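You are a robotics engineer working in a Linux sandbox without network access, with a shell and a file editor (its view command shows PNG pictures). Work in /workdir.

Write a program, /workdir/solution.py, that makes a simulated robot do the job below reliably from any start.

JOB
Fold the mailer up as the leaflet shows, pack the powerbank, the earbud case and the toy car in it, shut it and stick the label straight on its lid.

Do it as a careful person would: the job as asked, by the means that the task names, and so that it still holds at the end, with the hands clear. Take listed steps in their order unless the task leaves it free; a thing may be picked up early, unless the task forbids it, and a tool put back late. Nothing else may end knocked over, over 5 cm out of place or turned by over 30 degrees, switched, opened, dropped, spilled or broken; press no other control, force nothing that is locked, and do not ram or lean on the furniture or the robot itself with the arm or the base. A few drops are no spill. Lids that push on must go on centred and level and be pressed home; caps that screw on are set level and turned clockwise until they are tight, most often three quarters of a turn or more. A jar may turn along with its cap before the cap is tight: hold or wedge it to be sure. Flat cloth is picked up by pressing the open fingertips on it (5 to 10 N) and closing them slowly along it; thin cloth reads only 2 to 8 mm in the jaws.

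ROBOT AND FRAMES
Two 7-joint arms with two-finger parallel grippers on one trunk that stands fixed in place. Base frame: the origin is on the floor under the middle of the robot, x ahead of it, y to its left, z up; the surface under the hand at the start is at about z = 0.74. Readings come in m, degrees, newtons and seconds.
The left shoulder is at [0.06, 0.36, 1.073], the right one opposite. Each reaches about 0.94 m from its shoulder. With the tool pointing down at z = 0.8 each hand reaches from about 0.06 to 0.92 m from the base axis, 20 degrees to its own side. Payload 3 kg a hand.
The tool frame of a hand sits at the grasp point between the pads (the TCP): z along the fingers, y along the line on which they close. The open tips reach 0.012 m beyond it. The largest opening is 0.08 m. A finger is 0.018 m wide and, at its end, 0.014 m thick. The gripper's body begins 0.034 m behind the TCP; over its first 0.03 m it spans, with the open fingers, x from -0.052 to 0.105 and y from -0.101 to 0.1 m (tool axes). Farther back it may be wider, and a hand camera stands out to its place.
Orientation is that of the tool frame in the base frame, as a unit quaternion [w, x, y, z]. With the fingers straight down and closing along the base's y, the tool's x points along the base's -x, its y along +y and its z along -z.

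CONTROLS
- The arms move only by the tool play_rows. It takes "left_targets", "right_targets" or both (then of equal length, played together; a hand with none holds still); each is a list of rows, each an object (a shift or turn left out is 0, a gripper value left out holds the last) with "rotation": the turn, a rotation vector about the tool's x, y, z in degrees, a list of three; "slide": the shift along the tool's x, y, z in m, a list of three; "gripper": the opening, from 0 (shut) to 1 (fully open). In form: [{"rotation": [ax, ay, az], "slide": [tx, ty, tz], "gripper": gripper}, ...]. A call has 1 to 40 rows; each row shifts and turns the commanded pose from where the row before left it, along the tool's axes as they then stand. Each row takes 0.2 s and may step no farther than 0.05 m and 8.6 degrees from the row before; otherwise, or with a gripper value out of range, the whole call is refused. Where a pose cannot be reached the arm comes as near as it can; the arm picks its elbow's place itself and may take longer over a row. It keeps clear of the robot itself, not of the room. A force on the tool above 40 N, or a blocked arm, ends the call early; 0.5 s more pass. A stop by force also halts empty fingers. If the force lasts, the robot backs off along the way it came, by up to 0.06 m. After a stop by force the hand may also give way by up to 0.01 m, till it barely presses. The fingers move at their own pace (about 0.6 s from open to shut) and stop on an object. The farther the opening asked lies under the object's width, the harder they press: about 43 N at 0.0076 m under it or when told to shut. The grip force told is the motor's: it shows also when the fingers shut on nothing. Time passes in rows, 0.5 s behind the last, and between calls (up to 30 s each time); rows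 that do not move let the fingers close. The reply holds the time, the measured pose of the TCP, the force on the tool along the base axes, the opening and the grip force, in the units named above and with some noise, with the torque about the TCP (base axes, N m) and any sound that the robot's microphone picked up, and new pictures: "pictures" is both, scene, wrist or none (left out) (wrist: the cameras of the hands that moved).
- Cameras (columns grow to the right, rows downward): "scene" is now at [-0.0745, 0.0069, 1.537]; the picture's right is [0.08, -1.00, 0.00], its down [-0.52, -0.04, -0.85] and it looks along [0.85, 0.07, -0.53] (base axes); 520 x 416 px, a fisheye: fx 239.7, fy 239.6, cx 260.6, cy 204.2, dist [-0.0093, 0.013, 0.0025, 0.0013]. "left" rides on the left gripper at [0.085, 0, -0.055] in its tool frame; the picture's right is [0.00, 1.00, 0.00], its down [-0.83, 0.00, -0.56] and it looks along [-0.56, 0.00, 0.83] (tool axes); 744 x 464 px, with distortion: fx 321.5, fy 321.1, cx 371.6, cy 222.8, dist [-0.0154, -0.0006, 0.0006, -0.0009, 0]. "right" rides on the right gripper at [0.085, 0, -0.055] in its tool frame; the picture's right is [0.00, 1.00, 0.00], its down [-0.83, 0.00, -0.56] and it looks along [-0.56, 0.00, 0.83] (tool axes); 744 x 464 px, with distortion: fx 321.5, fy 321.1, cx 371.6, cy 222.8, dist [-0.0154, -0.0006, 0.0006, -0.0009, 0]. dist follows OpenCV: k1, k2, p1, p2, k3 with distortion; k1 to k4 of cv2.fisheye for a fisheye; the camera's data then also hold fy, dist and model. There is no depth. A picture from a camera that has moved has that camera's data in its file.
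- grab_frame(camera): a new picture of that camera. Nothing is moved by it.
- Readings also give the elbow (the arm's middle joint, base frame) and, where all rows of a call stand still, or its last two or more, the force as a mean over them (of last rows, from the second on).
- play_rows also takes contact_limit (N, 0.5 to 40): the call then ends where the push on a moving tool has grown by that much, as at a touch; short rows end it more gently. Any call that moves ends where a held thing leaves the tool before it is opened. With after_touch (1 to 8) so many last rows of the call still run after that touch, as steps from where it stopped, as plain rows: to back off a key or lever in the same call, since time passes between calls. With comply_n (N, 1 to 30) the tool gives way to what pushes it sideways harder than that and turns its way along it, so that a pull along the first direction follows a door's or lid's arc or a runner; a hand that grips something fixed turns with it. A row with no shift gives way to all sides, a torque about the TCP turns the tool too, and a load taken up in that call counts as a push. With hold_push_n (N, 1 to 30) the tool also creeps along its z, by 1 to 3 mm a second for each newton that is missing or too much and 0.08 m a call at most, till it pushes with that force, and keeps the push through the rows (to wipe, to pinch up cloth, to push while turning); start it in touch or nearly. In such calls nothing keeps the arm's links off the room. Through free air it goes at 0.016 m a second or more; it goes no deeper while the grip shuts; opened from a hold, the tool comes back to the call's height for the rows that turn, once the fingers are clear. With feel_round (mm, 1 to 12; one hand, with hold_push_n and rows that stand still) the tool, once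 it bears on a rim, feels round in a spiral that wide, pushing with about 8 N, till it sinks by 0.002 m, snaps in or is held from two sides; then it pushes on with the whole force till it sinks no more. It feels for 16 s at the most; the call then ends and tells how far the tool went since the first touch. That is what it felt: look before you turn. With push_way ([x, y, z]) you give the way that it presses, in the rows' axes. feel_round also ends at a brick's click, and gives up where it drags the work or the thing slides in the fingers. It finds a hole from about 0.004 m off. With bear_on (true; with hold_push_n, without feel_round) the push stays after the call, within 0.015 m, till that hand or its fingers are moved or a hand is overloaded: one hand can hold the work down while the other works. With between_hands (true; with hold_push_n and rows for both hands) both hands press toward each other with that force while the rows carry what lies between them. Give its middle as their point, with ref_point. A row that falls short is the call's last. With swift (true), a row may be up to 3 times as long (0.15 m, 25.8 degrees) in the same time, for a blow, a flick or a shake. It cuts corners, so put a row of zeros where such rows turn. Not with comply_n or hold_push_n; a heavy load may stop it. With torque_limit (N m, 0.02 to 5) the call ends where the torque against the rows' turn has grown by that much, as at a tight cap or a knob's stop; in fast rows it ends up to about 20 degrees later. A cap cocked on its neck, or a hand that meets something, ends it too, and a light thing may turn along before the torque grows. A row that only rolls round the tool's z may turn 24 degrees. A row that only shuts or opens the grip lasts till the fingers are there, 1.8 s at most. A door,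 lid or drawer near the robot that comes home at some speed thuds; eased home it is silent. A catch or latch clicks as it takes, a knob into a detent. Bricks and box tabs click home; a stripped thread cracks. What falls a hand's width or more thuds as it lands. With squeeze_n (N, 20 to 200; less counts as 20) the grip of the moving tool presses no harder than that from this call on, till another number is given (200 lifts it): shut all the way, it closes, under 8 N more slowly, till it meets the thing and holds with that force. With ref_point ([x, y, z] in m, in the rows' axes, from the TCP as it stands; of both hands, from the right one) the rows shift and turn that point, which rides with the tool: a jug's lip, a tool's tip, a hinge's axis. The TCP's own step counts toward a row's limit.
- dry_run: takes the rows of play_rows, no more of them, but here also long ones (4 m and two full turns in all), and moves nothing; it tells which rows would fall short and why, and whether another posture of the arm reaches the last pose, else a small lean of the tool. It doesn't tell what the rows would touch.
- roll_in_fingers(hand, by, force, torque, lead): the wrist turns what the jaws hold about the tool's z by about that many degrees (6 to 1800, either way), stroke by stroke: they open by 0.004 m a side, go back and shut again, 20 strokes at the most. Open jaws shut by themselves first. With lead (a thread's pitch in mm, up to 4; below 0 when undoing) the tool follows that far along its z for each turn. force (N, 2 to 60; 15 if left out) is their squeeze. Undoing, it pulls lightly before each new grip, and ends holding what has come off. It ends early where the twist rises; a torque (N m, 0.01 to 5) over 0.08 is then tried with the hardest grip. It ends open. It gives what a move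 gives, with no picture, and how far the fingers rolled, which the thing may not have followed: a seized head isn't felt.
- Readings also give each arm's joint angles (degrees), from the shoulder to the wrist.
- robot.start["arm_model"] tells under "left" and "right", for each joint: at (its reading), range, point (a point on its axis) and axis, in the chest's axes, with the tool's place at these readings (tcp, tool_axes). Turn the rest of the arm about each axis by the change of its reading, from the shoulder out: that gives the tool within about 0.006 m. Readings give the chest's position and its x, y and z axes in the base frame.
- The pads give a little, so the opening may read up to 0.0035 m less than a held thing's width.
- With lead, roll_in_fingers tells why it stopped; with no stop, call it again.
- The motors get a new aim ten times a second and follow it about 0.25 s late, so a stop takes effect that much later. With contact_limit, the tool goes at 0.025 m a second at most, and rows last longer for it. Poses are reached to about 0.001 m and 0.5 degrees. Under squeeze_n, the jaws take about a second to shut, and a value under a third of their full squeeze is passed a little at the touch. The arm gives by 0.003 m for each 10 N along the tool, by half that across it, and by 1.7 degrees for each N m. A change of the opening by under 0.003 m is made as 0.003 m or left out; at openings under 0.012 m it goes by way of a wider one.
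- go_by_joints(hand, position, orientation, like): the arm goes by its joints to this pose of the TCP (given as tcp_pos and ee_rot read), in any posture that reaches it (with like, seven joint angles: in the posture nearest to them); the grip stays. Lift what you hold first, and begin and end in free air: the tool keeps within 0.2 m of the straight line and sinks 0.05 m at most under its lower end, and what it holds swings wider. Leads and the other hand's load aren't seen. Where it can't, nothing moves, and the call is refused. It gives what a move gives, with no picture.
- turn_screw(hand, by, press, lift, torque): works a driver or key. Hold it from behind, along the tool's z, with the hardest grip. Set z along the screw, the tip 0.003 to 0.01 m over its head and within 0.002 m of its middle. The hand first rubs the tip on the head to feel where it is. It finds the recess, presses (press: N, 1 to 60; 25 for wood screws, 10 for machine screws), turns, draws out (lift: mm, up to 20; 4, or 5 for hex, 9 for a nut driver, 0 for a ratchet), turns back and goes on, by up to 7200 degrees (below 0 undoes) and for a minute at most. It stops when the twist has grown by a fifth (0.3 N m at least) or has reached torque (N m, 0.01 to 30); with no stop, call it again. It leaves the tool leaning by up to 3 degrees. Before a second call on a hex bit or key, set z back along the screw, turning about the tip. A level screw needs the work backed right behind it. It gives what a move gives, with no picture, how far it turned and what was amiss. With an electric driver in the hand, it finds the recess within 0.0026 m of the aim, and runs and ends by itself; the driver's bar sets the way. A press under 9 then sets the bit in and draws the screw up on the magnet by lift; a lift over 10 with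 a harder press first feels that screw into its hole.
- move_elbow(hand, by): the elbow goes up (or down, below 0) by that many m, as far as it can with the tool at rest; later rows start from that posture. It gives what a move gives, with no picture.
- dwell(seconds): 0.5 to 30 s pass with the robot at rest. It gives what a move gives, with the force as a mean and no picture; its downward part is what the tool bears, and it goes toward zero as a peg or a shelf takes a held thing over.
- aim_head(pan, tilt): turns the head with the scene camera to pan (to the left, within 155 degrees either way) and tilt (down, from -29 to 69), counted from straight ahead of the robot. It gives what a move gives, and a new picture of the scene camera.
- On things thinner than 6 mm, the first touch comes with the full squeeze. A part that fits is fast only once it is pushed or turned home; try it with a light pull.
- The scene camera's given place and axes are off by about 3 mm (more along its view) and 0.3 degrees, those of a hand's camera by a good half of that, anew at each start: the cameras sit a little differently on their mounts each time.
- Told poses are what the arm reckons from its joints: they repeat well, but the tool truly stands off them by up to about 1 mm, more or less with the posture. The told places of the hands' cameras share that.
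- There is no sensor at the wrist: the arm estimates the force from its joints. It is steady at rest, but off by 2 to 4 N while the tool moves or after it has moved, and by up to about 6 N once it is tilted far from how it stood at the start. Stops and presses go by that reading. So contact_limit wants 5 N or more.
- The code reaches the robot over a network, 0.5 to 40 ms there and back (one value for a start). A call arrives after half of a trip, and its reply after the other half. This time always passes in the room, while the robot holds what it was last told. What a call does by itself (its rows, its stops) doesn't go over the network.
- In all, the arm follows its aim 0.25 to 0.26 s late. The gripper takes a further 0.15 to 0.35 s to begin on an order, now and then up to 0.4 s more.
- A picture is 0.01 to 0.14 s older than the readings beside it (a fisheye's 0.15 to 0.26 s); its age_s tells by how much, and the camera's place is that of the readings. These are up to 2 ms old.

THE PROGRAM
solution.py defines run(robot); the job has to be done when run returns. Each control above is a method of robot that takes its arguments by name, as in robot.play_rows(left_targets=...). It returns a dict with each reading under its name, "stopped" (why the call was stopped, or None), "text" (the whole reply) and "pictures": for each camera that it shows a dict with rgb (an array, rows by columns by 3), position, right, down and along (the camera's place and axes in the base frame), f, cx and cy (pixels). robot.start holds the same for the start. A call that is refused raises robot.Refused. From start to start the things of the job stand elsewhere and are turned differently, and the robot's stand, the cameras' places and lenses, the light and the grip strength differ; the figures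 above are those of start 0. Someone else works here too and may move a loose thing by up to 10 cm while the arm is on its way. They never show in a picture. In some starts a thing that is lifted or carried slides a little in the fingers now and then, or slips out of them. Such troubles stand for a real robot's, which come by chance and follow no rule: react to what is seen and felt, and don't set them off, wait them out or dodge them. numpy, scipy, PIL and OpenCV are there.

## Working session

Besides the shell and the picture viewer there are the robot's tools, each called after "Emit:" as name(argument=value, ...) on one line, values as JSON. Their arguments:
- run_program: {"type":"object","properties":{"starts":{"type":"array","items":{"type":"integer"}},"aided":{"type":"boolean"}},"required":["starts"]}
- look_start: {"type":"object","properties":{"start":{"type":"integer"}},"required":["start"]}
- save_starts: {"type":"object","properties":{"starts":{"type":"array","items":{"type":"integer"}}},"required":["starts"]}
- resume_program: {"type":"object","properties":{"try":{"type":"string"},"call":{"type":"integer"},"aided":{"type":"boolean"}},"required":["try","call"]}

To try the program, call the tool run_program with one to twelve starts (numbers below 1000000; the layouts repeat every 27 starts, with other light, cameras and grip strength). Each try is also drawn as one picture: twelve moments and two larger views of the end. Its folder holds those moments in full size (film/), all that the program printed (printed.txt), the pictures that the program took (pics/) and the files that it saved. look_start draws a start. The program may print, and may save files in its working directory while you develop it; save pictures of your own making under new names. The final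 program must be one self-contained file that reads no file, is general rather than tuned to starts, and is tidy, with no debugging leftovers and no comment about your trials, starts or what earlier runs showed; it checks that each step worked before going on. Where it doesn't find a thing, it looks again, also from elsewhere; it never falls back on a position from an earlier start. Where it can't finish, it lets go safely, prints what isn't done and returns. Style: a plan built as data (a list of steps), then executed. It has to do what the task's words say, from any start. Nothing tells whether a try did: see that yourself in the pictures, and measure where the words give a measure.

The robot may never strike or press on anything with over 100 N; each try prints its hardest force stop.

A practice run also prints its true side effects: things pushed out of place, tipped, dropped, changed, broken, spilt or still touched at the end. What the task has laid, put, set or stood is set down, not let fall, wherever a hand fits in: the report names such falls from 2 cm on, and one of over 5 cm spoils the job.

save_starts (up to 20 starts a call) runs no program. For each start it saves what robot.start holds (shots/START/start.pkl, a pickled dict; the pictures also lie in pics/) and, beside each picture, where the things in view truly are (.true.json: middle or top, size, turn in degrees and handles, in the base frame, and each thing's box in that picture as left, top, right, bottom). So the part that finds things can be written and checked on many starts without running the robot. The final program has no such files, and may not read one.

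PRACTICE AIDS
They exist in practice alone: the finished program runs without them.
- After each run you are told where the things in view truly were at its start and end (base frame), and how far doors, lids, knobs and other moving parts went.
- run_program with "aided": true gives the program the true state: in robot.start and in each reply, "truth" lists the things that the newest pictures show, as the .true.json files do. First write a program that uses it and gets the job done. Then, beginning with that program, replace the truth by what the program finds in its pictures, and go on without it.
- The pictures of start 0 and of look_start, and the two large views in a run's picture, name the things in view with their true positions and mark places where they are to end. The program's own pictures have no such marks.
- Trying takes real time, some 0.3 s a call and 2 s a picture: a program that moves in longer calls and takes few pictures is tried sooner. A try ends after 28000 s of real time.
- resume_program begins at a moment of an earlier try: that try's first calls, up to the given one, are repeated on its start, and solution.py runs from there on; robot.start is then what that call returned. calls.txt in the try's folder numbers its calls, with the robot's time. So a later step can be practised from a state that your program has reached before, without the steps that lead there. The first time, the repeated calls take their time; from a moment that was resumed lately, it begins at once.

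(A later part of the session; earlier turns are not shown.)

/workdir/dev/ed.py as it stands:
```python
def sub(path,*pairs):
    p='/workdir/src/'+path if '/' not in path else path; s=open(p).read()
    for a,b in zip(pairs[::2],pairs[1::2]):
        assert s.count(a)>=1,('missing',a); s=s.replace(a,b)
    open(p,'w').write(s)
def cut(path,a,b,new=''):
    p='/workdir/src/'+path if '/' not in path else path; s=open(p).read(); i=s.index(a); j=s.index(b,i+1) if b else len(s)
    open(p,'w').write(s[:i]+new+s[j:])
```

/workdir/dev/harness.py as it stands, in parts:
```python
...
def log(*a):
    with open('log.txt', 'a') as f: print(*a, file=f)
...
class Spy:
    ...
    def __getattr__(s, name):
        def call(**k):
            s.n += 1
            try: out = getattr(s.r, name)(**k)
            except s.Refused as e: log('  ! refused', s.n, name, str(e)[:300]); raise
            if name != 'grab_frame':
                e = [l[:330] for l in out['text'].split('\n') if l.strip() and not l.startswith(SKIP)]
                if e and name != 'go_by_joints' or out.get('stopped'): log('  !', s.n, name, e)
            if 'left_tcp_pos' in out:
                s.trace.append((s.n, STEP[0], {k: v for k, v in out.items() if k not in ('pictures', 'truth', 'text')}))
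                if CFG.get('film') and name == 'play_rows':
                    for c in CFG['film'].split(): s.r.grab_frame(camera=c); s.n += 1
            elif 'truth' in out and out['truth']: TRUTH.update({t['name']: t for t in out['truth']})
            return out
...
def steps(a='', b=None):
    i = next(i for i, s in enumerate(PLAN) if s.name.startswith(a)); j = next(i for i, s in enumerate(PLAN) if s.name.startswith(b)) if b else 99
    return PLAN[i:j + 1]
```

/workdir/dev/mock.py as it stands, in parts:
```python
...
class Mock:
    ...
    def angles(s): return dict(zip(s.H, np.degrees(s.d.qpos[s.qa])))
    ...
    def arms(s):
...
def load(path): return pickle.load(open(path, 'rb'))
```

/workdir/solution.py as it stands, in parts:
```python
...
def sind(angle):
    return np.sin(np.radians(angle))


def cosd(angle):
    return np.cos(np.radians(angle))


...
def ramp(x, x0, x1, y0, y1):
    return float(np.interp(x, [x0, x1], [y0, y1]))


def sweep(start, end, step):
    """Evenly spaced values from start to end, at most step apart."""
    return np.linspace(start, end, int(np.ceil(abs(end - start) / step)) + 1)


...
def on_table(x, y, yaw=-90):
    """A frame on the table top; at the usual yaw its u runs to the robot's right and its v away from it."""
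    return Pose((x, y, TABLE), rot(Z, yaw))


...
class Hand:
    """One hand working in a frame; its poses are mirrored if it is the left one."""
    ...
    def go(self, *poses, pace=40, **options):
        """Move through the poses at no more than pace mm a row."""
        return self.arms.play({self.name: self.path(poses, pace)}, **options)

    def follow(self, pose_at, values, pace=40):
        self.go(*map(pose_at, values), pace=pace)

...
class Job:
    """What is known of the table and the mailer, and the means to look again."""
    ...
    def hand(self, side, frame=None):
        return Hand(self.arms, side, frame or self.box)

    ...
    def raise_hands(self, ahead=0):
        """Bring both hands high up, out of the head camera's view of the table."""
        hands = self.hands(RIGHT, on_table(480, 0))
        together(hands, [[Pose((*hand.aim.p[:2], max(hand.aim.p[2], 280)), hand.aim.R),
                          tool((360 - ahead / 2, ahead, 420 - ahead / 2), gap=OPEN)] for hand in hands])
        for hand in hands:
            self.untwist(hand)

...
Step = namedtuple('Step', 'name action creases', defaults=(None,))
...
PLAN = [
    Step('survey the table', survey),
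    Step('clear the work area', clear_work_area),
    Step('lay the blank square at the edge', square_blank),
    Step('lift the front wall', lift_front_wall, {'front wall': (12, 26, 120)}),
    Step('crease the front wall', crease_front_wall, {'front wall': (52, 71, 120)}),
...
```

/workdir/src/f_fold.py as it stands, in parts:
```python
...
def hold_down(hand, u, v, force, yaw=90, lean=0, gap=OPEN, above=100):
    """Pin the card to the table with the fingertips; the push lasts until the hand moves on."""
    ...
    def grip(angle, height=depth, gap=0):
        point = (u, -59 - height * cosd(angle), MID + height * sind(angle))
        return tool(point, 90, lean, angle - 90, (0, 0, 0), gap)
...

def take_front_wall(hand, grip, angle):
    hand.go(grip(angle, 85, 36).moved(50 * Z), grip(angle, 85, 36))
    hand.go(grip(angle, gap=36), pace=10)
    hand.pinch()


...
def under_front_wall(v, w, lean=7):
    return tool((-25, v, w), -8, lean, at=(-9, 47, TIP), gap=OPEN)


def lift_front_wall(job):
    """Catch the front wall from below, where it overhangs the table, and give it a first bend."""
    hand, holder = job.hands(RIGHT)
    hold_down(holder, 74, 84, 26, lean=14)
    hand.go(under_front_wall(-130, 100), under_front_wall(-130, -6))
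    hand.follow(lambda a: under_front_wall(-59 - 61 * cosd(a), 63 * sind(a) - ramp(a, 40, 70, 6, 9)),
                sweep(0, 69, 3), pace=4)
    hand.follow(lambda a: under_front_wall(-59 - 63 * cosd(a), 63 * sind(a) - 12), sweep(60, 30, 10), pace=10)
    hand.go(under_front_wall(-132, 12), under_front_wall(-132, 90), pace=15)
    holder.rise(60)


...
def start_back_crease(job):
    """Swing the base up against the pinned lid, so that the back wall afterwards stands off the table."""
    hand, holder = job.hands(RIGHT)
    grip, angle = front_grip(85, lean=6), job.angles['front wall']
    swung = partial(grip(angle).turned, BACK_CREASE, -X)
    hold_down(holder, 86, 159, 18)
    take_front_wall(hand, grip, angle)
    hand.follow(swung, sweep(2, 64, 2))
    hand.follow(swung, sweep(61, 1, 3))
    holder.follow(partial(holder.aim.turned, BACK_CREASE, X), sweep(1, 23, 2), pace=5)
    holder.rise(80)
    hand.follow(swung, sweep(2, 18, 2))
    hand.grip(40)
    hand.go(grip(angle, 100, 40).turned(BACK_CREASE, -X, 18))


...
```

Emit:
run_program(starts=[25,0,3,22,4,6], aided=true)

```text
start 25: the program ran to its end; ended at 321 s after 170 calls; force stops 0; side effects: none; picture: runs/051_start25/film.png
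truly, at the start (base frame, m): mailer middle [0.426, 0.036, 0.741], turned -91.0 degrees; powerbank middle [0.518, 0.45, 0.75], turned 143.0 degrees; mailer inside top [0.43, 0.036, 0.743], turned -91.0 degrees; earbud case middle [0.543, 0.284, 0.751], turned 46.0 degrees; toy car middle [0.377, 0.463, 0.752], turned 3.0 degrees; label middle [0.57, -0.261, 0.815], turned -58.0 degrees; mailer lid middle [0.605, 0.033, 0.741], turned to -0.0 degrees (shut 90.0, open 0.0); mailer back wall middle [0.516, 0.035, 0.741], turned to -0.0 degrees (shut 90.0, open 0.0); mailer right lid wing middle [0.604, -0.082, 0.741], turned to 0.0 degrees (shut 90.0, open 0.0); mailer right back ear middle [0.513, -0.092, 0.741], turned to 0.0 degrees (shut 90.0, open 0.0); mailer tuck flap middle [0.691, 0.032, 0.741], turned to -0.0 degrees (shut 90.0, open 0.0); mailer left lid wing middle [0.608, 0.148, 0.741], turned to 0.0 degrees (shut 90.0, open 0.0); mailer left back ear middle [0.517, 0.161, 0.741], turned to 0.0 degrees (shut 90.0, open 0.0); mailer right outer wall middle [0.424, -0.099, 0.741], turned to -0.0 degrees (shut 90.0, open 0.0); mailer right wall top middle [0.423, -0.134, 0.741], turned to 0.0 degrees (shut 90.0, open 0.0); label feeder middle [0.604, -0.24, 0.777], turned -58.0 degrees
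truly, at the end (base frame, m): mailer middle [0.472, 0.126, 0.741], turned -90.0 degrees; powerbank middle [0.556, 0.504, 0.75], turned 180.0 degrees; mailer inside top [0.476, 0.127, 0.743], turned -90.0 degrees; toy car middle [0.38, 0.532, 0.752], turned 0.0 degrees; label middle [0.57, -0.261, 0.815], turned -58.0 degrees; mailer right inner wall middle [0.472, -0.078, 0.742], turned to 0.2 degrees (shut 90.0, open 0.0); mailer right wall top middle [0.472, -0.043, 0.742], turned to -0.2 degrees (shut 90.0, open 0.0); mailer right outer wall middle [0.472, -0.009, 0.742], turned to 0.0 degrees (shut 90.0, open 0.0); mailer right front ear middle [0.419, 0.026, 0.781], turned to 87.9 degrees (shut 90.0, open 0.0); mailer right back ear middle [0.532, 0.025, 0.781], turned to 86.8 degrees (shut 90.0, open 0.0); mailer left front ear middle [0.419, 0.227, 0.781], turned to 89.1 degrees (shut 90.0, open 0.0); mailer left wall top middle [0.472, 0.296, 0.742], turned to -0.3 degrees (shut 90.0, open 0.0); mailer left back ear middle [0.532, 0.227, 0.782], turned to 88.2 degrees (shut 90.0, open 0.0); mailer left inner wall middle [0.472, 0.331, 0.742], turned to 0.3 degrees (shut 90.0, open 0.0); mailer left outer wall middle [0.472, 0.262, 0.742], turned to 0.0 degrees (shut 90.0, open 0.0); mailer right lid wing middle [0.611, 0.011, 0.832], turned to 0.2 degrees (shut 90.0, open 0.0)
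truly, parts that move: mailer lid turns from 90 (shut) to 0 (open) degrees: -0 at the start, -0.1 to 13.6 on the way, 0.5 at the end; mailer back wall turns from 90 (shut) to 0 (open) degrees: -0 at the start, -0 to 91 on the way, 48.2 at the end; mailer right lid wing turns from 90 (shut) to 0 (open) degrees: 0 at the start, -0.3 to 0.2 on the way, 0.2 at the end; mailer right back ear turns from 90 (shut) to 0 (open) degrees: 0 at the start, -4.1 to 170.3 on the way, 86.8 at the end; mailer tuck flap turns from 90 (shut) to 0 (open) degrees: -0 at the start, -0.1 to 0.8 on the way, 0.8 at the end; mailer left lid wing turns from 90 (shut) to 0 (open) degrees: 0 at the start, 0 to 0.4 on the way, 0.3 at the end; mailer left back ear turns from 90 (shut) to 0 (open) degrees: 0 at the start, -1.1 to 172 on the way, 88.2 at the end; mailer right outer wall turns from 90 (shut) to 0 (open) degrees: -0 at the start, -1.1 to 2.1 on the way, 0 at the end

start 0: the program ran to its end; ended at 309 s after 158 calls; force stops 0; side effects: none; picture: runs/051_start0/film.png
truly, at the start (base frame, m): mailer middle [0.527, 0.054, 0.741], turned -97.0 degrees; powerbank middle [0.527, 0.433, 0.75], turned -22.0 degrees; mailer inside top [0.531, 0.054, 0.743], turned -97.0 degrees; earbud case middle [0.737, 0.475, 0.751], turned -149.0 degrees; toy car middle [0.771, 0.349, 0.752], turned 1.0 degrees; label middle [0.581, -0.261, 0.815], turned -106.0 degrees; mailer right outer wall middle [0.511, -0.08, 0.741], turned to -0.0 degrees (shut 90.0, open 0.0); mailer right back ear middle [0.601, -0.081, 0.741], turned to 0.0 degrees (shut 90.0, open 0.0); mailer right wall top middle [0.507, -0.114, 0.741], turned to 0.0 degrees (shut 90.0, open 0.0);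 mailer back wall middle [0.617, 0.044, 0.741], turned to -0.0 degrees (shut 90.0, open 0.0); mailer right inner wall middle [0.503, -0.149, 0.741], turned to 0.0 degrees (shut 90.0, open 0.0); mailer right front ear middle [0.424, -0.061, 0.741], turned to -0.0 degrees (shut 90.0, open 0.0); mailer front wall middle [0.437, 0.065, 0.741], turned to 0.0 degrees (shut 90.0, open 0.0); mailer right lid wing middle [0.692, -0.081, 0.741], turned to 0.0 degrees (shut 90.0, open 0.0); mailer lid middle [0.705, 0.033, 0.741], turned to -0.0 degrees (shut 90.0, open 0.0); label feeder middle [0.619, -0.271, 0.777], turned -106.0 degrees
truly, at the end (base frame, m): mailer middle [0.47, 0.121, 0.742], turned -90.0 degrees; powerbank middle [0.553, 0.496, 0.75], turned 0.0 degrees; mailer inside top [0.474, 0.121, 0.743], turned -90.0 degrees; toy car middle [0.786, 0.368, 0.752], turned 0.0 degrees; label middle [0.581, -0.261, 0.815], turned -106.0 degrees; mailer right inner wall middle [0.47, -0.084, 0.742], turned to 0.2 degrees (shut 90.0, open 0.0); mailer right wall top middle [0.47, -0.049, 0.742], turned to -0.2 degrees (shut 90.0, open 0.0); mailer right outer wall middle [0.47, -0.014, 0.742], turned to 0.0 degrees (shut 90.0, open 0.0); mailer right front ear middle [0.417, 0.02, 0.781], turned to 88.7 degrees (shut 90.0, open 0.0); mailer right back ear middle [0.529, 0.019, 0.782], turned to 87.8 degrees (shut 90.0, open 0.0); mailer left front ear middle [0.417, 0.221, 0.781], turned to 89.0 degrees (shut 90.0, open 0.0); mailer left wall top middle [0.471, 0.29, 0.742], turned to -0.2 degrees (shut 90.0, open 0.0); mailer left inner wall middle [0.471, 0.325, 0.742], turned to 0.2 degrees (shut 90.0, open 0.0); mailer left back ear middle [0.53, 0.22, 0.782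], turned to 91.3 degrees (shut 90.0, open 0.0); mailer left outer wall middle [0.471, 0.256, 0.742], turned to 0.0 degrees (shut 90.0, open 0.0); mailer right lid wing middle [0.609, 0.005, 0.833], turned to -1.0 degrees (shut 90.0, open 0.0)
truly, parts that move: mailer right outer wall turns from 90 (shut) to 0 (open) degrees: -0 at the start, -0 to 2.2 on the way, 0 at the end; mailer right back ear turns from 90 (shut) to 0 (open) degrees: 0 at the start, -4.3 to 172 on the way, 87.8 at the end; mailer right wall top turns from 90 (shut) to 0 (open) degrees: 0 at the start, -0.3 to 2.3 on the way, -0.2 at the end; mailer back wall turns from 90 (shut) to 0 (open) degrees: -0 at the start, -0 to 91.5 on the way, 48.6 at the end; mailer right inner wall turns from 90 (shut) to 0 (open) degrees: 0 at the start, 0 to 1.2 on the way, 0.2 at the end; mailer right front ear turns from 90 (shut) to 0 (open) degrees: -0 at the start, -3.7 to 172 on the way, 88.7 at the end; mailer front wall turns from 90 (shut) to 0 (open) degrees: 0 at the start, 0 to 138.8 on the way, 57.1 at the end; mailer right lid wing turns from 90 (shut) to 0 (open) degrees: 0 at the start, -1.1 to 0 on the way, -1 at the end

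start 3: the program ran to its end; ended at 113 s after 74 calls; force stops 0; side effects: none; picture: runs/051_start3/film.png
truly, at the start (base frame, m): mailer middle [0.621, -0.031, 0.741], turned -46.0 degrees; powerbank middle [0.613, 0.23, 0.75], turned 44.0 degrees; mailer inside top [0.624, -0.029, 0.743], turned -46.0 degrees; earbud case middle [0.485, 0.273, 0.751], turned -154.0 degrees; toy car middle [0.556, 0.36, 0.752], turned -48.0 degrees; label middle [0.624, -0.397, 0.815], turned -60.0 degrees; mailer front wall middle [0.556, -0.094, 0.741], turned to 0.0 degrees (shut 90.0, open 0.0); mailer left inner wall middle [0.479, 0.116, 0.741], turned to 0.0 degrees (shut 90.0, open 0.0); mailer left wall top middle [0.503, 0.091, 0.741], turned to 0.0 degrees (shut 90.0, open 0.0); mailer right front ear middle [0.644, -0.184, 0.741], turned to -0.0 degrees (shut 90.0, open 0.0); mailer left back ear middle [0.598, 0.121, 0.741], turned to 0.0 degrees (shut 90.0, open 0.0); mailer left outer wall middle [0.527, 0.066, 0.741], turned to -0.0 degrees (shut 90.0, open 0.0); mailer left front ear middle [0.469, -0.002, 0.741], turned to -0.0 degrees (shut 90.0, open 0.0); mailer left lid wing middle [0.671, 0.176, 0.741], turned to 0.0 degrees (shut 90.0, open 0.0); label feeder middle [0.658, -0.377, 0.777], turned -60.0 degrees; mailer right outer wall middle [0.714, -0.129, 0.741], turned to -0.0 degrees (shut 90.0, open 0.0)
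truly, at the end (base frame, m): mailer middle [0.462, 0.017, 0.742], turned -89.0 degrees; powerbank middle [0.693, 0.333, 0.75], turned 0.0 degrees; mailer inside top [0.466, 0.017, 0.743], turned -89.0 degrees; earbud case middle [0.488, 0.425, 0.751], turned 180.0 degrees; toy car middle [0.591, 0.393, 0.752], turned 1.0 degrees; label middle [0.624, -0.397, 0.815], turned -60.0 degrees; mailer left inner wall middle [0.458, 0.221, 0.742], turned to -0.0 degrees (shut 90.0, open 0.0); mailer right inner wall middle [0.465, -0.187, 0.742], turned to -0.0 degrees (shut 90.0, open 0.0); mailer left wall top middle [0.458, 0.187, 0.742], turned to 0.0 degrees (shut 90.0, open 0.0); mailer right wall top middle [0.465, -0.153, 0.742], turned to 0.0 degrees (shut 90.0, open 0.0); mailer left outer wall middle [0.459, 0.152, 0.742], turned to 0.3 degrees (shut 90.0, open 0.0); mailer right outer wall middle [0.464, -0.118, 0.742], turned to 0.0 degrees (shut 90.0, open 0.0); mailer right front ear middle [0.375, -0.111, 0.742], turned to 0.1 degrees (shut 90.0, open 0.0); mailer left front ear middle [0.37, 0.142, 0.742], turned to 0.0 degrees (shut 90.0, open 0.0); mailer left back ear middle [0.548, 0.145, 0.742], turned to 0.1 degrees (shut 90.0, open 0.0); mailer right back ear middle [0.553, -0.107, 0.742], turned to 0.0 degrees (shut 90.0, open 0.0)
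truly, parts that move: mailer front wall turns from 90 (shut) to 0 (open) degrees: 0 at the start, 0 to 0 on the way, -0 at the end; mailer left inner wall turns from 90 (shut) to 0 (open) degrees: 0 at the start, 0 to 0 on the way, -0 at the end; mailer left wall top turns from 90 (shut) to 0 (open) degrees: 0 at the start, 0 to 0 on the way, 0 at the end; mailer right front ear turns from 90 (shut) to 0 (open) degrees: -0 at the start, -0 to 0.1 on the way, 0.1 at the end; mailer left back ear turns from 90 (shut) to 0 (open) degrees: 0 at the start, 0 to 0.1 on the way, 0.1 at the end; mailer left outer wall turns from 90 (shut) to 0 (open) degrees: -0 at the start, -0 to 0.3 on the way, 0.3 at the end; mailer left front ear turns from 90 (shut) to 0 (open) degrees: -0 at the start, -0 to -0 on the way, 0 at the end; mailer left lid wing turns from 90 (shut) to 0 (open) degrees: 0 at the start, 0 to 0.1 on the way, 0.1 at the end

start 22: the program ran to its end; ended at 144 s after 89 calls; force stops 1, the hardest at 40 N; side effects: post box lid is still touched; picture: runs/051_start22/film.png
truly, at the start (base frame, m): mailer middle [0.574, -0.141, 0.741], turned -164.0 degrees; powerbank middle [0.397, 0.311, 0.75], turned -108.0 degrees; mailer inside top [0.575, -0.145, 0.743], turned -164.0 degrees; earbud case middle [0.495, 0.086, 0.751], turned 82.0 degrees; toy car middle [0.715, 0.08, 0.752], turned -25.0 degrees; label middle [0.428, -0.459, 0.815], turned -127.0 degrees; mailer left front ear middle [0.672, -0.022, 0.741], turned to -0.0 degrees (shut 90.0, open 0.0); mailer right lid wing middle [0.511, -0.346, 0.741], turned to 0.0 degrees (shut 90.0, open 0.0); mailer right back ear middle [0.476, -0.261, 0.741], turned to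 0.0 degrees (shut 90.0, open 0.0); mailer front wall middle [0.55, -0.054, 0.741], turned to 0.0 degrees (shut 90.0, open 0.0); label feeder middle [0.46, -0.483, 0.777], turned -127.0 degrees; mailer right outer wall middle [0.444, -0.177, 0.741], turned to -0.0 degrees (shut 90.0, open 0.0); mailer right wall top middle [0.411, -0.187, 0.741], turned to 0.0 degrees (shut 90.0, open 0.0); mailer lid middle [0.622, -0.314, 0.741], turned to -0.0 degrees (shut 90.0, open 0.0); mailer back wall middle [0.598, -0.229, 0.741], turned to -0.0 degrees (shut 90.0, open 0.0); mailer right inner wall middle [0.378, -0.196, 0.741], turned to 0.0 degrees (shut 90.0, open 0.0)
truly, at the end (base frame, m): mailer middle [0.369, 0.018, 0.742], turned -91.0 degrees; powerbank middle [0.394, 0.424, 0.75], turned -180.0 degrees; mailer inside top [0.373, 0.018, 0.743], turned -91.0 degrees; earbud case middle [0.645, 0.361, 0.751], turned 0.0 degrees; label middle [0.428, -0.459, 0.815], turned -127.0 degrees; mailer front wall middle [0.279, 0.019, 0.742], turned to 0.0 degrees (shut 90.0, open 0.0); mailer left back ear middle [0.459, 0.144, 0.742], turned to 0.1 degrees (shut 90.0, open 0.0); mailer back wall middle [0.46, 0.017, 0.742], turned to -0.0 degrees (shut 90.0, open 0.0); mailer left outer wall middle [0.37, 0.153, 0.742], turned to 0.3 degrees (shut 90.0, open 0.0); mailer left lid wing middle [0.55, 0.132, 0.742], turned to 0.1 degrees (shut 90.0, open 0.0); mailer right front ear middle [0.279, -0.107, 0.742], turned to 0.0 degrees (shut 90.0, open 0.0); mailer lid middle [0.548, 0.017, 0.742], turned to 0.0 degrees (shut 90.0, open 0.0); mailer left wall top middle [0.37, 0.188, 0.742], turned to 0.0 degrees (shut 90.0, open 0.0); mailer left front ear middle [0.281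, 0.145, 0.742], turned to 0.0 degrees (shut 90.0, open 0.0); mailer left inner wall middle [0.371, 0.222, 0.742], turned to -0.0 degrees (shut 90.0, open 0.0); mailer right outer wall middle [0.368, -0.117, 0.742], turned to 0.0 degrees (shut 90.0, open 0.0)
truly, parts that move: mailer left front ear turns from 90 (shut) to 0 (open) degrees: -0 at the start, -0 to -0 on the way, 0 at the end; mailer right lid wing turns from 90 (shut) to 0 (open) degrees: 0 at the start, 0 to 0.1 on the way, 0.1 at the end; mailer right back ear turns from 90 (shut) to 0 (open) degrees: 0 at the start, 0 to 0.2 on the way, 0 at the end; mailer front wall turns from 90 (shut) to 0 (open) degrees: 0 at the start, 0 to 0 on the way, 0 at the end; mailer right outer wall turns from 90 (shut) to 0 (open) degrees: -0 at the start, -0 to -0 on the way, 0 at the end; mailer right wall top turns from 90 (shut) to 0 (open) degrees: 0 at the start, 0 to 0 on the way, 0 at the end; mailer lid turns from 90 (shut) to 0 (open) degrees: -0 at the start, -0 to -0 on the way, 0 at the end; mailer back wall turns from 90 (shut) to 0 (open) degrees: -0 at the start, -0 to -0 on the way, -0 at the end

start 4: the program ran to its end; ended at 244 s after 138 calls; force stops 1, the hardest at 49 N; side effects: post box right side is still touched; post box right inner is still touched; post box left side is still touched; post box flap is still touched; picture: runs/051_start4/film.png
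truly, at the start (base frame, m): mailer middle [0.497, -0.129, 0.741], turned -80.0 degrees; powerbank middle [0.629, 0.243, 0.75], turned 89.0 degrees; mailer inside top [0.501, -0.128, 0.743], turned -80.0 degrees; earbud case middle [0.396, 0.241, 0.751], turned -134.0 degrees; toy car middle [0.634, 0.126, 0.752], turned 126.0 degrees; label middle [0.669, -0.444, 0.815], turned -115.0 degrees; mailer left inner wall middle [0.463, 0.073, 0.741], turned to 0.0 degrees (shut 90.0, open 0.0); mailer left back ear middle [0.564, 0.011, 0.741], turned to 0.0 degrees (shut 90.0, open 0.0); mailer left wall top middle [0.469, 0.039, 0.741], turned to 0.0 degrees (shut 90.0, open 0.0); mailer left lid wing middle [0.655, 0.015, 0.741], turned to 0.0 degrees (shut 90.0, open 0.0); mailer left outer wall middle [0.474, 0.004, 0.741], turned to -0.0 degrees (shut 90.0, open 0.0); mailer right back ear middle [0.606, -0.238, 0.741], turned to 0.0 degrees (shut 90.0, open 0.0); mailer right inner wall middle [0.531, -0.33, 0.741], turned to 0.0 degrees (shut 90.0, open 0.0); mailer right wall top middle [0.525, -0.296, 0.741], turned to 0.0 degrees (shut 90.0, open 0.0); mailer right outer wall middle [0.519, -0.262, 0.741], turned to -0.0 degrees (shut 90.0, open 0.0); label feeder middle [0.705, -0.461, 0.777], turned -115.0 degrees
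truly, at the end (base frame, m): mailer middle [0.284, -0.088, 0.742], turned -57.0 degrees; mailer inside top [0.287, -0.085, 0.743], turned -57.0 degrees; earbud case middle [0.394, 0.424, 0.751], turned 180.0 degrees; label middle [0.669, -0.444, 0.815], turned -115.0 degrees; mailer right inner wall middle [0.395, -0.259, 0.742], turned to -0.0 degrees (shut 90.0, open 0.0); mailer right wall top middle [0.376, -0.23, 0.742], turned to -0.0 degrees (shut 90.0, open 0.0); mailer right outer wall middle [0.357, -0.201, 0.742], turned to 0.1 degrees (shut 90.0, open 0.0); mailer tuck flap middle [0.413, -0.004, 0.924], turned to -0.3 degrees (shut 90.0, open 0.0); mailer right back ear middle [0.414, -0.154, 0.768], turned to 0.3 degrees (shut 90.0, open 0.0); mailer right front ear middle [0.294, -0.231, 0.77], turned to -0.9 degrees (shut 90.0, open 0.0); mailer left lid wing middle [0.318, 0.072, 0.849], turned to 0.3 degrees (shut 90.0, open 0.0); mailer lid middle [0.381, -0.025, 0.848], turned to 2.7 degrees (shut 90.0, open 0.0); mailer right lid wing middle [0.444, -0.122, 0.849], turned to 0.3 degrees (shut 90.0, open 0.0); mailer back wall middle [0.346, -0.047, 0.769], turned to 60.7 degrees (shut 90.0, open 0.0); mailer front wall middle [0.226, -0.125, 0.771], turned to 70.5 degrees (shut 90.0, open 0.0); mailer left back ear middle [0.277, 0.058, 0.768], turned to 0.4 degrees (shut 90.0, open 0.0)
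truly, parts that move: mailer left inner wall turns from 90 (shut) to 0 (open) degrees: 0 at the start, 0 to 0 on the way, -0 at the end; mailer left back ear turns from 90 (shut) to 0 (open) degrees: 0 at the start, 0 to 0.4 on the way, 0.4 at the end; mailer left wall top turns from 90 (shut) to 0 (open) degrees: 0 at the start, 0 to 0.1 on the way, 0.1 at the end; mailer left lid wing turns from 90 (shut) to 0 (open) degrees: 0 at the start, 0 to 0.5 on the way, 0.3 at the end; mailer left outer wall turns from 90 (shut) to 0 (open) degrees: -0 at the start, -0 to 0.8 on the way, 0.6 at the end; mailer right back ear turns from 90 (shut) to 0 (open) degrees: 0 at the start, 0 to 0.3 on the way, 0.3 at the end; mailer right inner wall turns from 90 (shut) to 0 (open) degrees: 0 at the start, 0 to 0.1 on the way, -0 at the end; mailer right wall top turns from 90 (shut) to 0 (open) degrees: 0 at the start, -0.1 to 0 on the way, -0 at the end

start 6: the program ran to its end; ended at 150 s after 93 calls; force stops 1, the hardest at 58 N; side effects: post box front is still touched; post box back is still touched; post box left dust is still touched; picture: runs/051_start6/film.png
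truly, at the start (base frame, m): mailer middle [0.398, 0.025, 0.741], turned -104.0 degrees; powerbank middle [0.587, 0.256, 0.75], turned -151.0 degrees; mailer inside top [0.401, 0.024, 0.743], turned -104.0 degrees; earbud case middle [0.635, 0.358, 0.751], turned 3.0 degrees; toy car middle [0.448, 0.348, 0.752], turned -25.0 degrees; label middle [0.597, -0.2, 0.815], turned -106.0 degrees; mailer right back ear middle [0.454, -0.119, 0.741], turned to 0.0 degrees (shut 90.0, open 0.0); mailer back wall middle [0.486, 0.003, 0.741], turned to -0.0 degrees (shut 90.0, open 0.0); mailer right lid wing middle [0.544, -0.13, 0.741], turned to 0.0 degrees (shut 90.0, open 0.0); mailer lid middle [0.572, -0.018, 0.741], turned to -0.0 degrees (shut 90.0, open 0.0); mailer right outer wall middle [0.365, -0.106, 0.741], turned to -0.0 degrees (shut 90.0, open 0.0); mailer right wall top middle [0.356, -0.14, 0.741], turned to 0.0 degrees (shut 90.0, open 0.0); mailer left inner wall middle [0.447, 0.223, 0.741], turned to 0.0 degrees (shut 90.0, open 0.0); label feeder middle [0.635, -0.211, 0.777], turned -106.0 degrees; mailer right inner wall middle [0.348, -0.173, 0.741], turned to 0.0 degrees (shut 90.0, open 0.0); mailer left wall top middle [0.439, 0.19, 0.741], turned to 0.0 degrees (shut 90.0, open 0.0)
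truly, at the end (base frame, m): mailer middle [0.439, 0.084, 0.742], turned -90.0 degrees; powerbank middle [0.782, 0.448, 0.75], turned -180.0 degrees; mailer inside top [0.443, 0.084, 0.743], turned -90.0 degrees; earbud case middle [0.69, 0.461, 0.751], turned 0.0 degrees; toy car middle [0.547, 0.544, 0.752], turned 0.0 degrees; label middle [0.597, -0.2, 0.815], turned -106.0 degrees; mailer left lid wing middle [0.619, 0.2, 0.742], turned to 0.0 degrees (shut 90.0, open 0.0); mailer right front ear middle [0.37, -0.042, 0.77], turned to -1.0 degrees (shut 90.0, open 0.0); mailer left back ear middle [0.528, 0.21, 0.742], turned to 0.1 degrees (shut 90.0, open 0.0); mailer front wall middle [0.37, 0.084, 0.771], turned to 71.2 degrees (shut 90.0, open 0.0); mailer lid middle [0.618, 0.084, 0.741], turned to 0.0 degrees (shut 90.0, open 0.0); mailer right outer wall middle [0.439, -0.051, 0.742], turned to 0.1 degrees (shut 90.0, open 0.0); mailer back wall middle [0.53, 0.084, 0.741], turned to -0.0 degrees (shut 90.0, open 0.0); mailer right wall top middle [0.439, -0.086, 0.742], turned to 0.0 degrees (shut 90.0, open 0.0); mailer tuck flap middle [0.704, 0.084, 0.742], turned to 0.0 degrees (shut 90.0, open 0.0); mailer right inner wall middle [0.439, -0.12, 0.742], turned to -0.0 degrees (shut 90.0, open 0.0)
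truly, parts that move: mailer right back ear turns from 90 (shut) to 0 (open) degrees: 0 at the start, 0 to 0.2 on the way, 0.2 at the end; mailer back wall turns from 90 (shut) to 0 (open) degrees: -0 at the start, -0 to 1.8 on the way, -0 at the end; mailer right lid wing turns from 90 (shut) to 0 (open) degrees: 0 at the start, 0 to 0.1 on the way, 0.1 at the end; mailer lid turns from 90 (shut) to 0 (open) degrees: -0 at the start, -0 to 0.1 on the way, 0 at the end; mailer right outer wall turns from 90 (shut) to 0 (open) degrees: -0 at the start, -0 to 0.3 on the way, 0.1 at the end; mailer right wall top turns from 90 (shut) to 0 (open) degrees: 0 at the start, 0 to 0 on the way, 0 at the end; mailer left inner wall turns from 90 (shut) to 0 (open) degrees: 0 at the start, 0 to 0 on the way, -0 at the end; mailer right inner wall turns from 90 (shut) to 0 (open) degrees: 0 at the start, 0 to 0 on the way, -0 at the end
```

```bash
cd /workdir && ./logs 9
```

```text
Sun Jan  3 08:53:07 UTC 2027
#### 051_start0
    true (464.0 61.0 -90.0) BW=67 FW=71  ?LBE,L,TF
== make room beside the box call 113 t209
    true (469.0 120.0 -90.0) BW=65 FW=71  ?LBE,L,TF
== fold the right ears in call 124 t223
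    true (470.0 121.0 -90.0) BW=54 RBE=88 FW=63 RFE=89  ?LBE,L,TF
== fold the left ears in call 143 t267
  ! 158 play_rows ['left hand out of reach, approached as far as the arm can: row 3 (row 3: joint 5, 6 at its end (1 is at the shoulder); short by 0.029 m and 1.0 degrees)']
  TROUBLE a pose is out of reach [('look', 648), ('step_back', 639), ('go', 223)] r [192.2   1.1  66.1] J[26, 21, 9, 139, 11, 16, -67] l [178.8 -16.2 148.6] J[123, -32, -116, 127, 163, -33, -166]
END
#### 051_start22
    true (574.0 -141.0 -164.0)   ?LBE,ROW,RWT,RIW,LOW,LWT,LIW
== lay the blank square at the edge call 55 t77
    true (424.0 -23.0 -136.0)   ?LBE,RFE,TF,RIW,LLW
    true (376.0 17.0 -96.0)   ?RFE,L,TF
    true (368.0 18.0 -91.0)   ?FW,RFE,LFE,L,TF
== lift the front wall call 84 t132
  ! 89 play_rows ['stopped in row 13 (left hand): the force on the tool passed its limit at 40 N (the readings are from after the stop); the commanded pose is now the measured one']
  TROUBLE stopped in row 13 (left hand): the force on the tool passed its limit at 40 N (the readings are from after the stop); the commanded pose is now the measured one [('lift_front_wall', 834), ('follow', 226), ('go', 223)] r [  21.1 -132.3   27.1] J[-60, -30, 137, 148, 85, 21, 8] l [71.6 83.3 17. ] J[8, 30, 24, 142, 12, 4, 
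END
#### 051_start25
    true (457.0 66.0 -90.0) BW=67 FW=71  ?L,TF,ROW,LOW
== make room beside the box call 125 t221
    true (471.0 126.0 -90.0) BW=67 FW=71  ?BW,RBE,LBE,L,TF
== fold the right ears in call 136 t236
    true (472.0 126.0 -90.0) BW=54 RBE=87 FW=65 RFE=88  ?LBE,L,TF,LOW
== fold the left ears in call 155 t280
  ! 170 play_rows ['left hand out of reach, approached as far as the arm can: row 3 (row 3: joint 5, 6 at its end (1 is at the shoulder); short by 0.037 m and 1.0 degrees)']
  TROUBLE a pose is out of reach [('look', 648), ('step_back', 639), ('go', 223)] r [193.1   1.9  68.4] J[21, 22, 13, 138, 6, 17, -63] l [172.6 -20.4 148. ] J[123, -32, -116, 128, 164, -33, -166]
END
#### 051_start3
== clear the work area call 3 t2
    true (621.0 -31.0 -46.0)   ?RBE,LFE,L,TF,RLW,RIW
== lay the blank square at the edge call 43 t56
    true (478.0 6.0 -82.0)   ?L,TF,RLW,LLW
    true (460.0 17.0 -89.0)   ?L,TF,RLW,LLW
== lift the front wall call 62 t88
    true (462.0 17.0 -89.0)   ?L,TF,RLW,LLW
  TROUBLE the front wall stands at 0 degrees [] r [218.2 -30.5 201. ] J[65, -19, -49, 158, 6, 30, -69] l [218.9 -22.8 201. ] J[6, -14, 8, 157, 34, 37, -92]
END
#### 051_start4
    true (403.0 18.0 -90.0) FW=72  ?L,TF,RLW,LLW
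== make room behind the blank call 99 t158
    true (390.0 -31.0 -90.0) FW=71  ?L,TF,RLW,LLW
== start the back crease call 109 t170
    true (391.7 -30.0 -90.0) BW=16 FW=72 B=16  ?L,TF,RLW,LLW
== crease the back wall call 126 t204
  ! 138 play_rows ['the right forearm leant on something, up to 10 N', 'stopped in row 27 (right hand): the force on the tool passed its limit at 49 N (the readings are from after the stop); the commanded pose is now the measured one']
  TROUBLE stopped in row 27 (right hand): the force on the tool passed its limit at 49 N (the readings are from after the stop); the commanded pose is now the measured one [('crease_back_wall', 894), ('follow', 226), ('go', 223)] r [211.7   0.3  15.7] J[-106, -28, 142, 153, 75, 17, -127] l [ 88.5  13.1 196.1] J[35, -4, -2, 151, 
END
#### 051_start6
    true (380.0 24.0 -92.0) FW=28  ?RFE,L,TF,LLW
== crease the front wall call 64 t101
    true (380.0 24.0 -92.0) FW=71  ?L,TF,RLW,LLW
== make room behind the blank call 77 t128
    true (438.0 84.0 -90.0) FW=71  ?L,TF,RLW,LLW
== start the back crease call 87 t140
  ! 93 play_rows ['stopped in row 1 (right hand): the force on the tool passed its limit at 58 N (the readings are from after the stop); the commanded pose is now the measured one']
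  TROUBLE stopped in row 1 (right hand): the force on the tool passed its limit at 58 N (the readings are from after the stop); the commanded pose is now the measured one [('start_back_crease', 864), ('take_front_wall', 806), ('pinch', 243)] r [ 83.3 -75.   51.2] J[15, 25, 28, 139, -92, 18, 37] l [ 87.4 158.2  16. ] J[29, 36, -8
END
```

View /workdir/runs/051_start4/film.png

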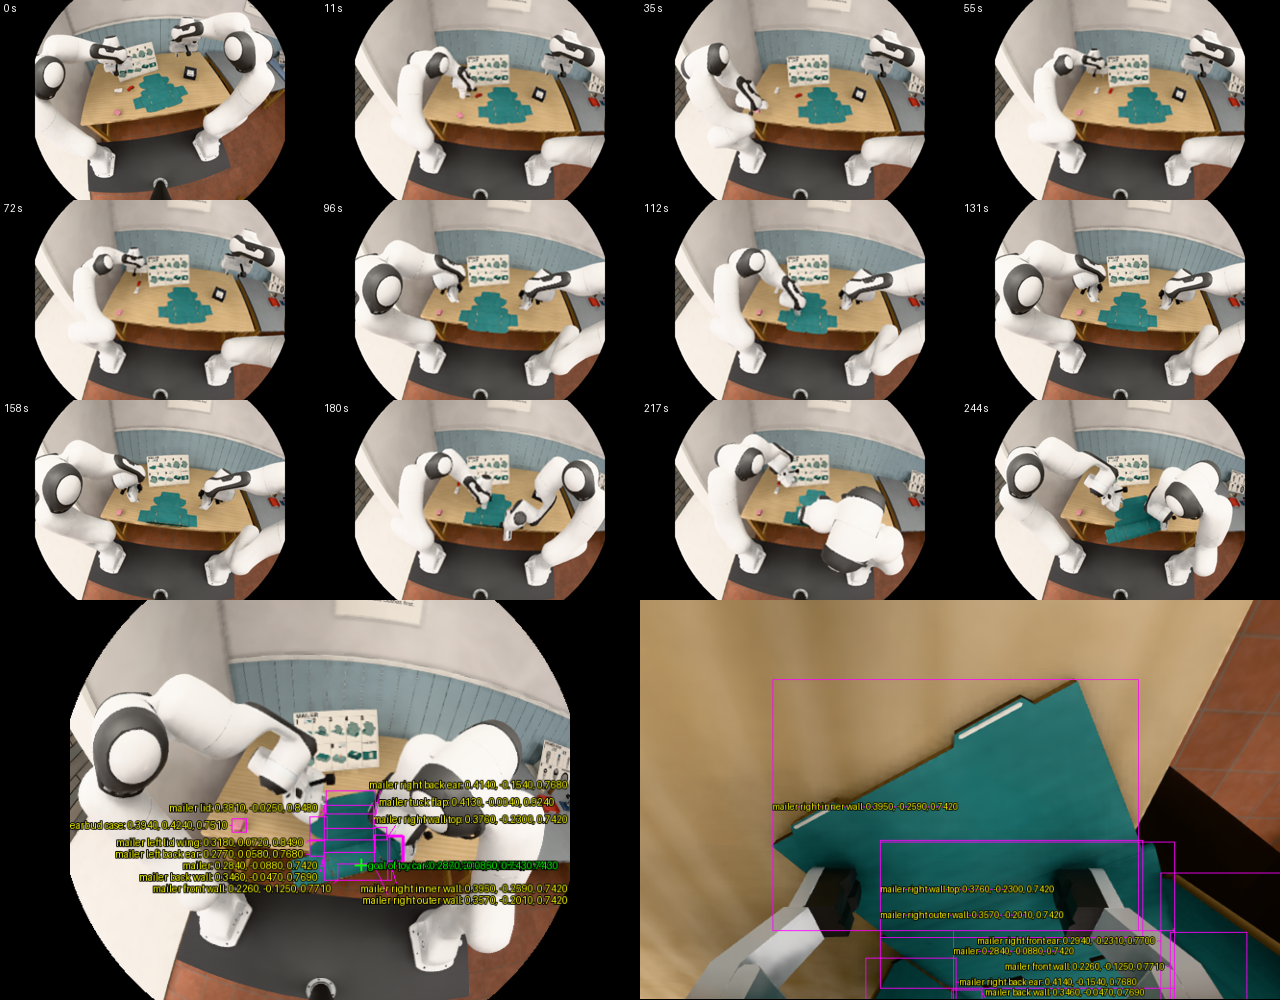

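```bash
cd /workdir && cat dev/arm.py; cat > tr <<'EOF'
#!/usr/bin/env python3
# ./tr run stepprefix|a-b
import sys,glob,pickle,numpy as np
for d in sorted(glob.glob('/workdir/runs/'+sys.argv[1])):
  print('#',d[14:])
  for n,s,r in pickle.load(open(d+'/trace.pkl','rb')):
    a=sys.argv[2]
    if (int(a.split('-')[0])<=n<=int(a.split('-')[1])) if a[0].isdigit() else s.startswith(a):
        f=lambda v,k:' '.join(k%x for x in v)
        print(n,*['%s[%s] f[%s] w%.0f'%(h[0].upper(),f(np.array(r[h+'_tcp_pos'])*1000-(0,0,740),'%.1f'),f(r[h+'_ft_force'],'%.0f'),r[h+'_width']*1000)+(' J[%s]'%f(r[h+'_joint angles'],'%.0f') if len(sys.argv)>3 else '') for h in ('left','right')])
EOF
chmod +x tr; ./tr 051_start3 lift; ./tr 051_start0 lift; ./tr 051_start22 lift j
```

```text
import numpy as np, pickle
from scipy.spatial.transform import Rotation as Rot
AM = pickle.load(open('/workdir/shots/0/start.pkl', 'rb'))['arm_model']
CH = np.array([0, 0, 1.0728]); RANGE = np.array(AM['left']['range'])
M = {h: {k: np.array(v, float) for k, v in a.items()} for h, a in AM.items()}
HOME = {h: np.array([0, -15, 0, 130, 0, 65, 0.]) for h in M}
def rod(a, t):
    K = np.array([[0, -a[2], a[1]], [a[2], 0, -a[0]], [-a[1], a[0], 0]]); return np.eye(3) + np.sin(t) * K + (1 - np.cos(t)) * K @ K
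def fk(h, q):
    m = M[h]; R = np.eye(3); t = CH.copy(); P = []; A = []
    for p, a, d in zip(m['point'], m['axis'], np.radians(q - m['at'])):
        P.append(R @ p + t); A.append(R @ a); S = rod(a / np.linalg.norm(a), d); t = t + R @ (p - S @ p); R = R @ S
    return R @ m['tcp'] + t, R @ m['tool_axes'].T, np.array(P), np.array(A)
def margin(q): return np.minimum(q - RANGE[:, 0], RANGE[:, 1] - q)
def ik(h, p, R, q, n=30):
    q = q.copy()
    for i in range(n):
        a, S, P, A = fk(h, q); e = np.r_[p - a, Rot.from_matrix(R @ S.T).as_rotvec() * .2]
        if i > 1 and np.linalg.norm(e) < 3e-4: break
        J = np.vstack([np.cross(A, a - P).T, A.T * .2]); Ji = J.T @ np.linalg.inv(J @ J.T + 1e-4 * np.eye(6))
        mg = margin(q); z = np.sign(RANGE.mean(1) - q) * np.maximum(0, 25 - mg) * .004; z[2] -= np.radians(q[2]) * .03
        dq = Ji @ e + (z - Ji @ (J @ z)) * (i < 3); q = np.clip(q + np.degrees(dq) / max(1, np.abs(dq).max() / .3), RANGE[:, 0], RANGE[:, 1])
    return q, np.linalg.norm(e)
def spheres(h, q):
    p, R, P, A = fk(h, q); S = []
    def seg(n, a, b, r, k): S.extend((n, a + (b - a) * t, r) for t in np.linspace(0, 1, k))
    T = lambda *x: p + R @ np.array(x) / 1000
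    seg('upper', P[1], P[3], .065, 5); seg('fore', P[3], P[4], .06, 8); seg('wrist', P[4] - A[5] * .06, P[4] + A[5] * .06, .055, 3)
    seg('l6', P[4], T(0, 0, -207), .05, 3); seg('l7', T(0, 0, -130), T(0, 0, -240), .047, 4)
    seg('body', T(0, -70, -66), T(0, 70, -66), .036, 7); seg('cam', T(88, 0, -69), T(60, 0, -90), .028, 2); seg('block', T(-34, 0, -62), T(-34, 0, -62), .022, 1); seg('bump', T(0, -58, -132), T(0, -58, -132), .03, 1)
    return S
def gap(a, b):
    D = np.linalg.norm(np.array([x[1] for x in a])[:, None] - np.array([x[1] for x in b]), axis=2) - np.array([x[2] for x in a])[:, None] - np.array([x[2] for x in b])
    i, j = np.unravel_index(D.argmin(), D.shape); return D[i, j], a[i][0] + '-' + b[j][0]
# 051_start3
63 L[543.6 86.6 36.7] f[-2 -1 -0] w80 R[434.3 -201.3 200.8] f[-1 -1 -2] w80
64 L[543.5 86.9 20.7] f[-1 1 -1] w80 R[434.5 -201.4 200.8] f[-1 -1 -2] w80
65 L[543.0 86.1 17.5] f[-9 4 22] w80 R[434.1 -201.4 201.0] f[-1 -1 -2] w80
66 L[543.1 86.1 17.5] f[-9 3 21] w80 R[313.2 -8.6 -0.1] f[-1 -0 -2] w80
67 L[545.1 86.1 17.5] f[-4 1 20] w79 R[362.5 -6.9 56.1] f[-1 -0 -2] w80
68 L[545.2 86.1 17.5] f[-4 1 20] w79 R[330.0 -8.3 25.5] f[-0 -0 0] w80
69 L[545.2 86.1 17.5] f[-4 1 19] w79 R[311.5 -8.4 95.1] f[-1 -0 -1] w80
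70 L[543.4 87.0 67.8] f[-1 2 1] w80 R[311.9 -8.2 95.0] f[-1 0 -1] w80
71 L[435.4 235.5 201.0] f[-1 0 -0] w80 R[435.3 -201.7 201.0] f[-0 -0 -2] w80
# 051_start0
41 L[538.4 87.9 35.4] f[-0 2 1] w80 R[435.1 -200.9 201.6] f[-1 2 -1] w80
42 L[538.3 88.6 19.8] f[-0 2 0] w80 R[435.0 -200.8 201.7] f[-1 2 -1] w80
43 L[538.6 88.6 16.6] f[-8 6 22] w80 R[434.5 -200.8 201.9] f[-1 2 -1] w80
44 L[538.7 88.6 16.6] f[-9 6 22] w80 R[308.9 -2.0 -0.3] f[-0 2 -0] w80
45 L[542.0 88.5 16.8] f[1 5 18] w80 R[356.7 -1.5 58.7] f[-8 -3 5] w80
46 L[542.0 88.5 16.8] f[1 5 18] w80 R[325.9 -0.8 25.9] f[-1 -1 0] w80
47 L[542.0 88.5 16.8] f[1 5 18] w80 R[307.5 -0.7 96.0] f[-2 2 -1] w80
48 L[538.1 88.9 67.1] f[0 2 -1] w80 R[308.2 -0.4 96.1] f[-1 1 -0] w80
49 L[434.9 239.7 200.2] f[-2 3 1] w80 R[435.6 -197.3 200.8] f[1 1 -1] w80
# 051_start22
85 L[451.0 87.8 36.5] f[-1 1 -2] w80 J[7 26 25 144 13 6 -75] R[433.1 -200.2 201.2] f[0 1 1] w80 J[-4 -14 25 156 39 38 -91]
86 L[451.6 87.7 19.7] f[-1 1 -4] w80 J[8 29 24 143 12 4 -75] R[433.4 -200.2 201.1] f[1 1 0] w80 J[-4 -14 25 156 39 38 -91]
87 L[451.6 88.0 16.4] f[-7 0 21] w80 J[8 30 24 142 12 4 -74] R[432.9 -200.3 201.3] f[0 1 0] w80 J[-4 -14 25 156 39 38 -91]
88 L[451.6 88.0 16.4] f[-8 -0 21] w80 J[8 30 23 142 12 4 -74] R[220.1 -0.7 0.2] f[0 -0 -0] w80 J[-62 -35 142 145 94 20 3]
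89 L[452.5 88.1 17.0] f[0 -0 -2] w80 J[8 30 24 142 12 4 -74] R[235.4 -0.8 27.1] f[1 -1 1] w80 J[-60 -30 137 148 85 21 8]
```

```bash
cd /workdir
cat > dev/t.py <<'EOF'
from ed import *
sub('/workdir/dev/harness.py', "{k: v for k, v in out.items() if k not in ('pictures', 'truth', 'text')}", "{'call': (name, k), **{k: v for k, v in out.items() if k not in ('pictures', 'truth', 'text')}}")
cut('f_fold.py', "    hand.go(under_front_wall(-130, 100), under_front_wall(-130, -6))", "    hand.follow(lambda a: under_front_wall(-59 - 63 * cosd(a), 63 * sind(a) - 12)",
'''    hand.go(under_front_wall(-130, 100), under_front_wall(-130, -10))
    hand.go(under_front_wall(-115.5, -10), pace=3)
    hand.follow(lambda a: under_front_wall(ramp(a, 20, 60, -52.5, -57) - 63 * cosd(a), 63 * sind(a) - 10),
                sweep(2, 68, 3), pace=4)
''')
sub('f_fold.py', "hold_down(holder, 74, 84, 26, lean=14)", "hold_down(holder, 74, 84, 24, lean=14)",
"""    hold_down(holder, 86, 159, 18)
    take_front_wall(hand, grip, angle)
""", """    take_front_wall(hand, grip, angle)
    hold_down(holder, 86, 159, 18)
""")
EOF
python3 dev/t.py
cat > dev/x.py <<'EOF'

Hand.pinch = lambda s, *a: s.grip(0)
Job.measure = lambda job, guess, *a, **k: job.angles.update(guess)
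def air(job):
    job.raise_hands(); x, y = {0: (470, 20), 1: (500, 60), 2: (440, 0), 3: (540, 100)}[int(job.arms.robot.start['left_tcp_pos'][0] * 1e4) % 4]
    log('place', x, y)
    global TABLE
    TABLE = 830; job.box = on_table(x, y)
def perform(job, step, _p=perform):
    try: _p(job, step)
    except Trouble: job.raise_hands(); job.angles.update({n: c[1] for n, c in step.creases.items()})
PLAN[:] = [Step('air', air, {})] + [s for s in steps('lift', 'shut') if not s.name.startswith(('make', 'pack'))]
EOF
./build extra=dev/x.py; python3 - <<'EOF'
import pickle
L=pickle.load(open('/workdir/dev/lay.pkl','rb'))
for s in range(27): print(s, int(pickle.load(open(f'/workdir/shots/{s}/start.pkl','rb'))['left_tcp_pos'][0]*1e4)%4, round(L[s]['edge'],2), L[s]['label'], end=' | ')
EOF
```

```text
0 1 0.36 (0.581, -0.261, -106.0) | 1 0 0.32 (0.468, -0.353, -94.0) | 2 0 0.42 (0.713, -0.383, -96.0) | 3 1 0.37 (0.624, -0.397, -60.0) | 4 1 0.31 (0.669, -0.444, -115.0) | 5 2 0.36 (0.717, -0.372, -118.0) | 6 1 0.27 (0.597, -0.2, -106.0) | 7 2 0.42 (0.68, -0.468, -95.0) | 8 0 0.27 (0.56, -0.4, -96.0) | 9 2 0.41 (0.793, -0.343, -72.0) | 10 0 0.36 (0.698, -0.248, -114.0) | 11 0 0.36 (0.711, -0.378, -97.0) | 12 2 0.36 (0.72, -0.298, -58.0) | 13 1 0.26 (0.612, -0.365, -122.0) | 14 2 0.41 (0.721, -0.424, -85.0) | 15 0 0.27 (0.573, -0.382, -81.0) | 16 3 0.32 (0.571, -0.41, -90.0) | 17 2 0.37 (0.685, -0.296, -111.0) | 18 3 0.37 (0.731, -0.358, -96.0) | 19 2 0.46 (0.737, -0.409, -51.0) | 20 0 0.41 (0.638, -0.33, -77.0) | 21 0 0.32 (0.696, -0.432, -56.0) | 22 0 0.26 (0.428, -0.459, -127.0) | 23 3 0.36 (0.735, -0.345, -68.0) | 24 2 0.32 (0.523, -0.315, -99.0) | 25 0 0.32 (0.57, -0.261, -58.0) | 26 2 0.27 (0.537, -0.22, -111.0) | 
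```

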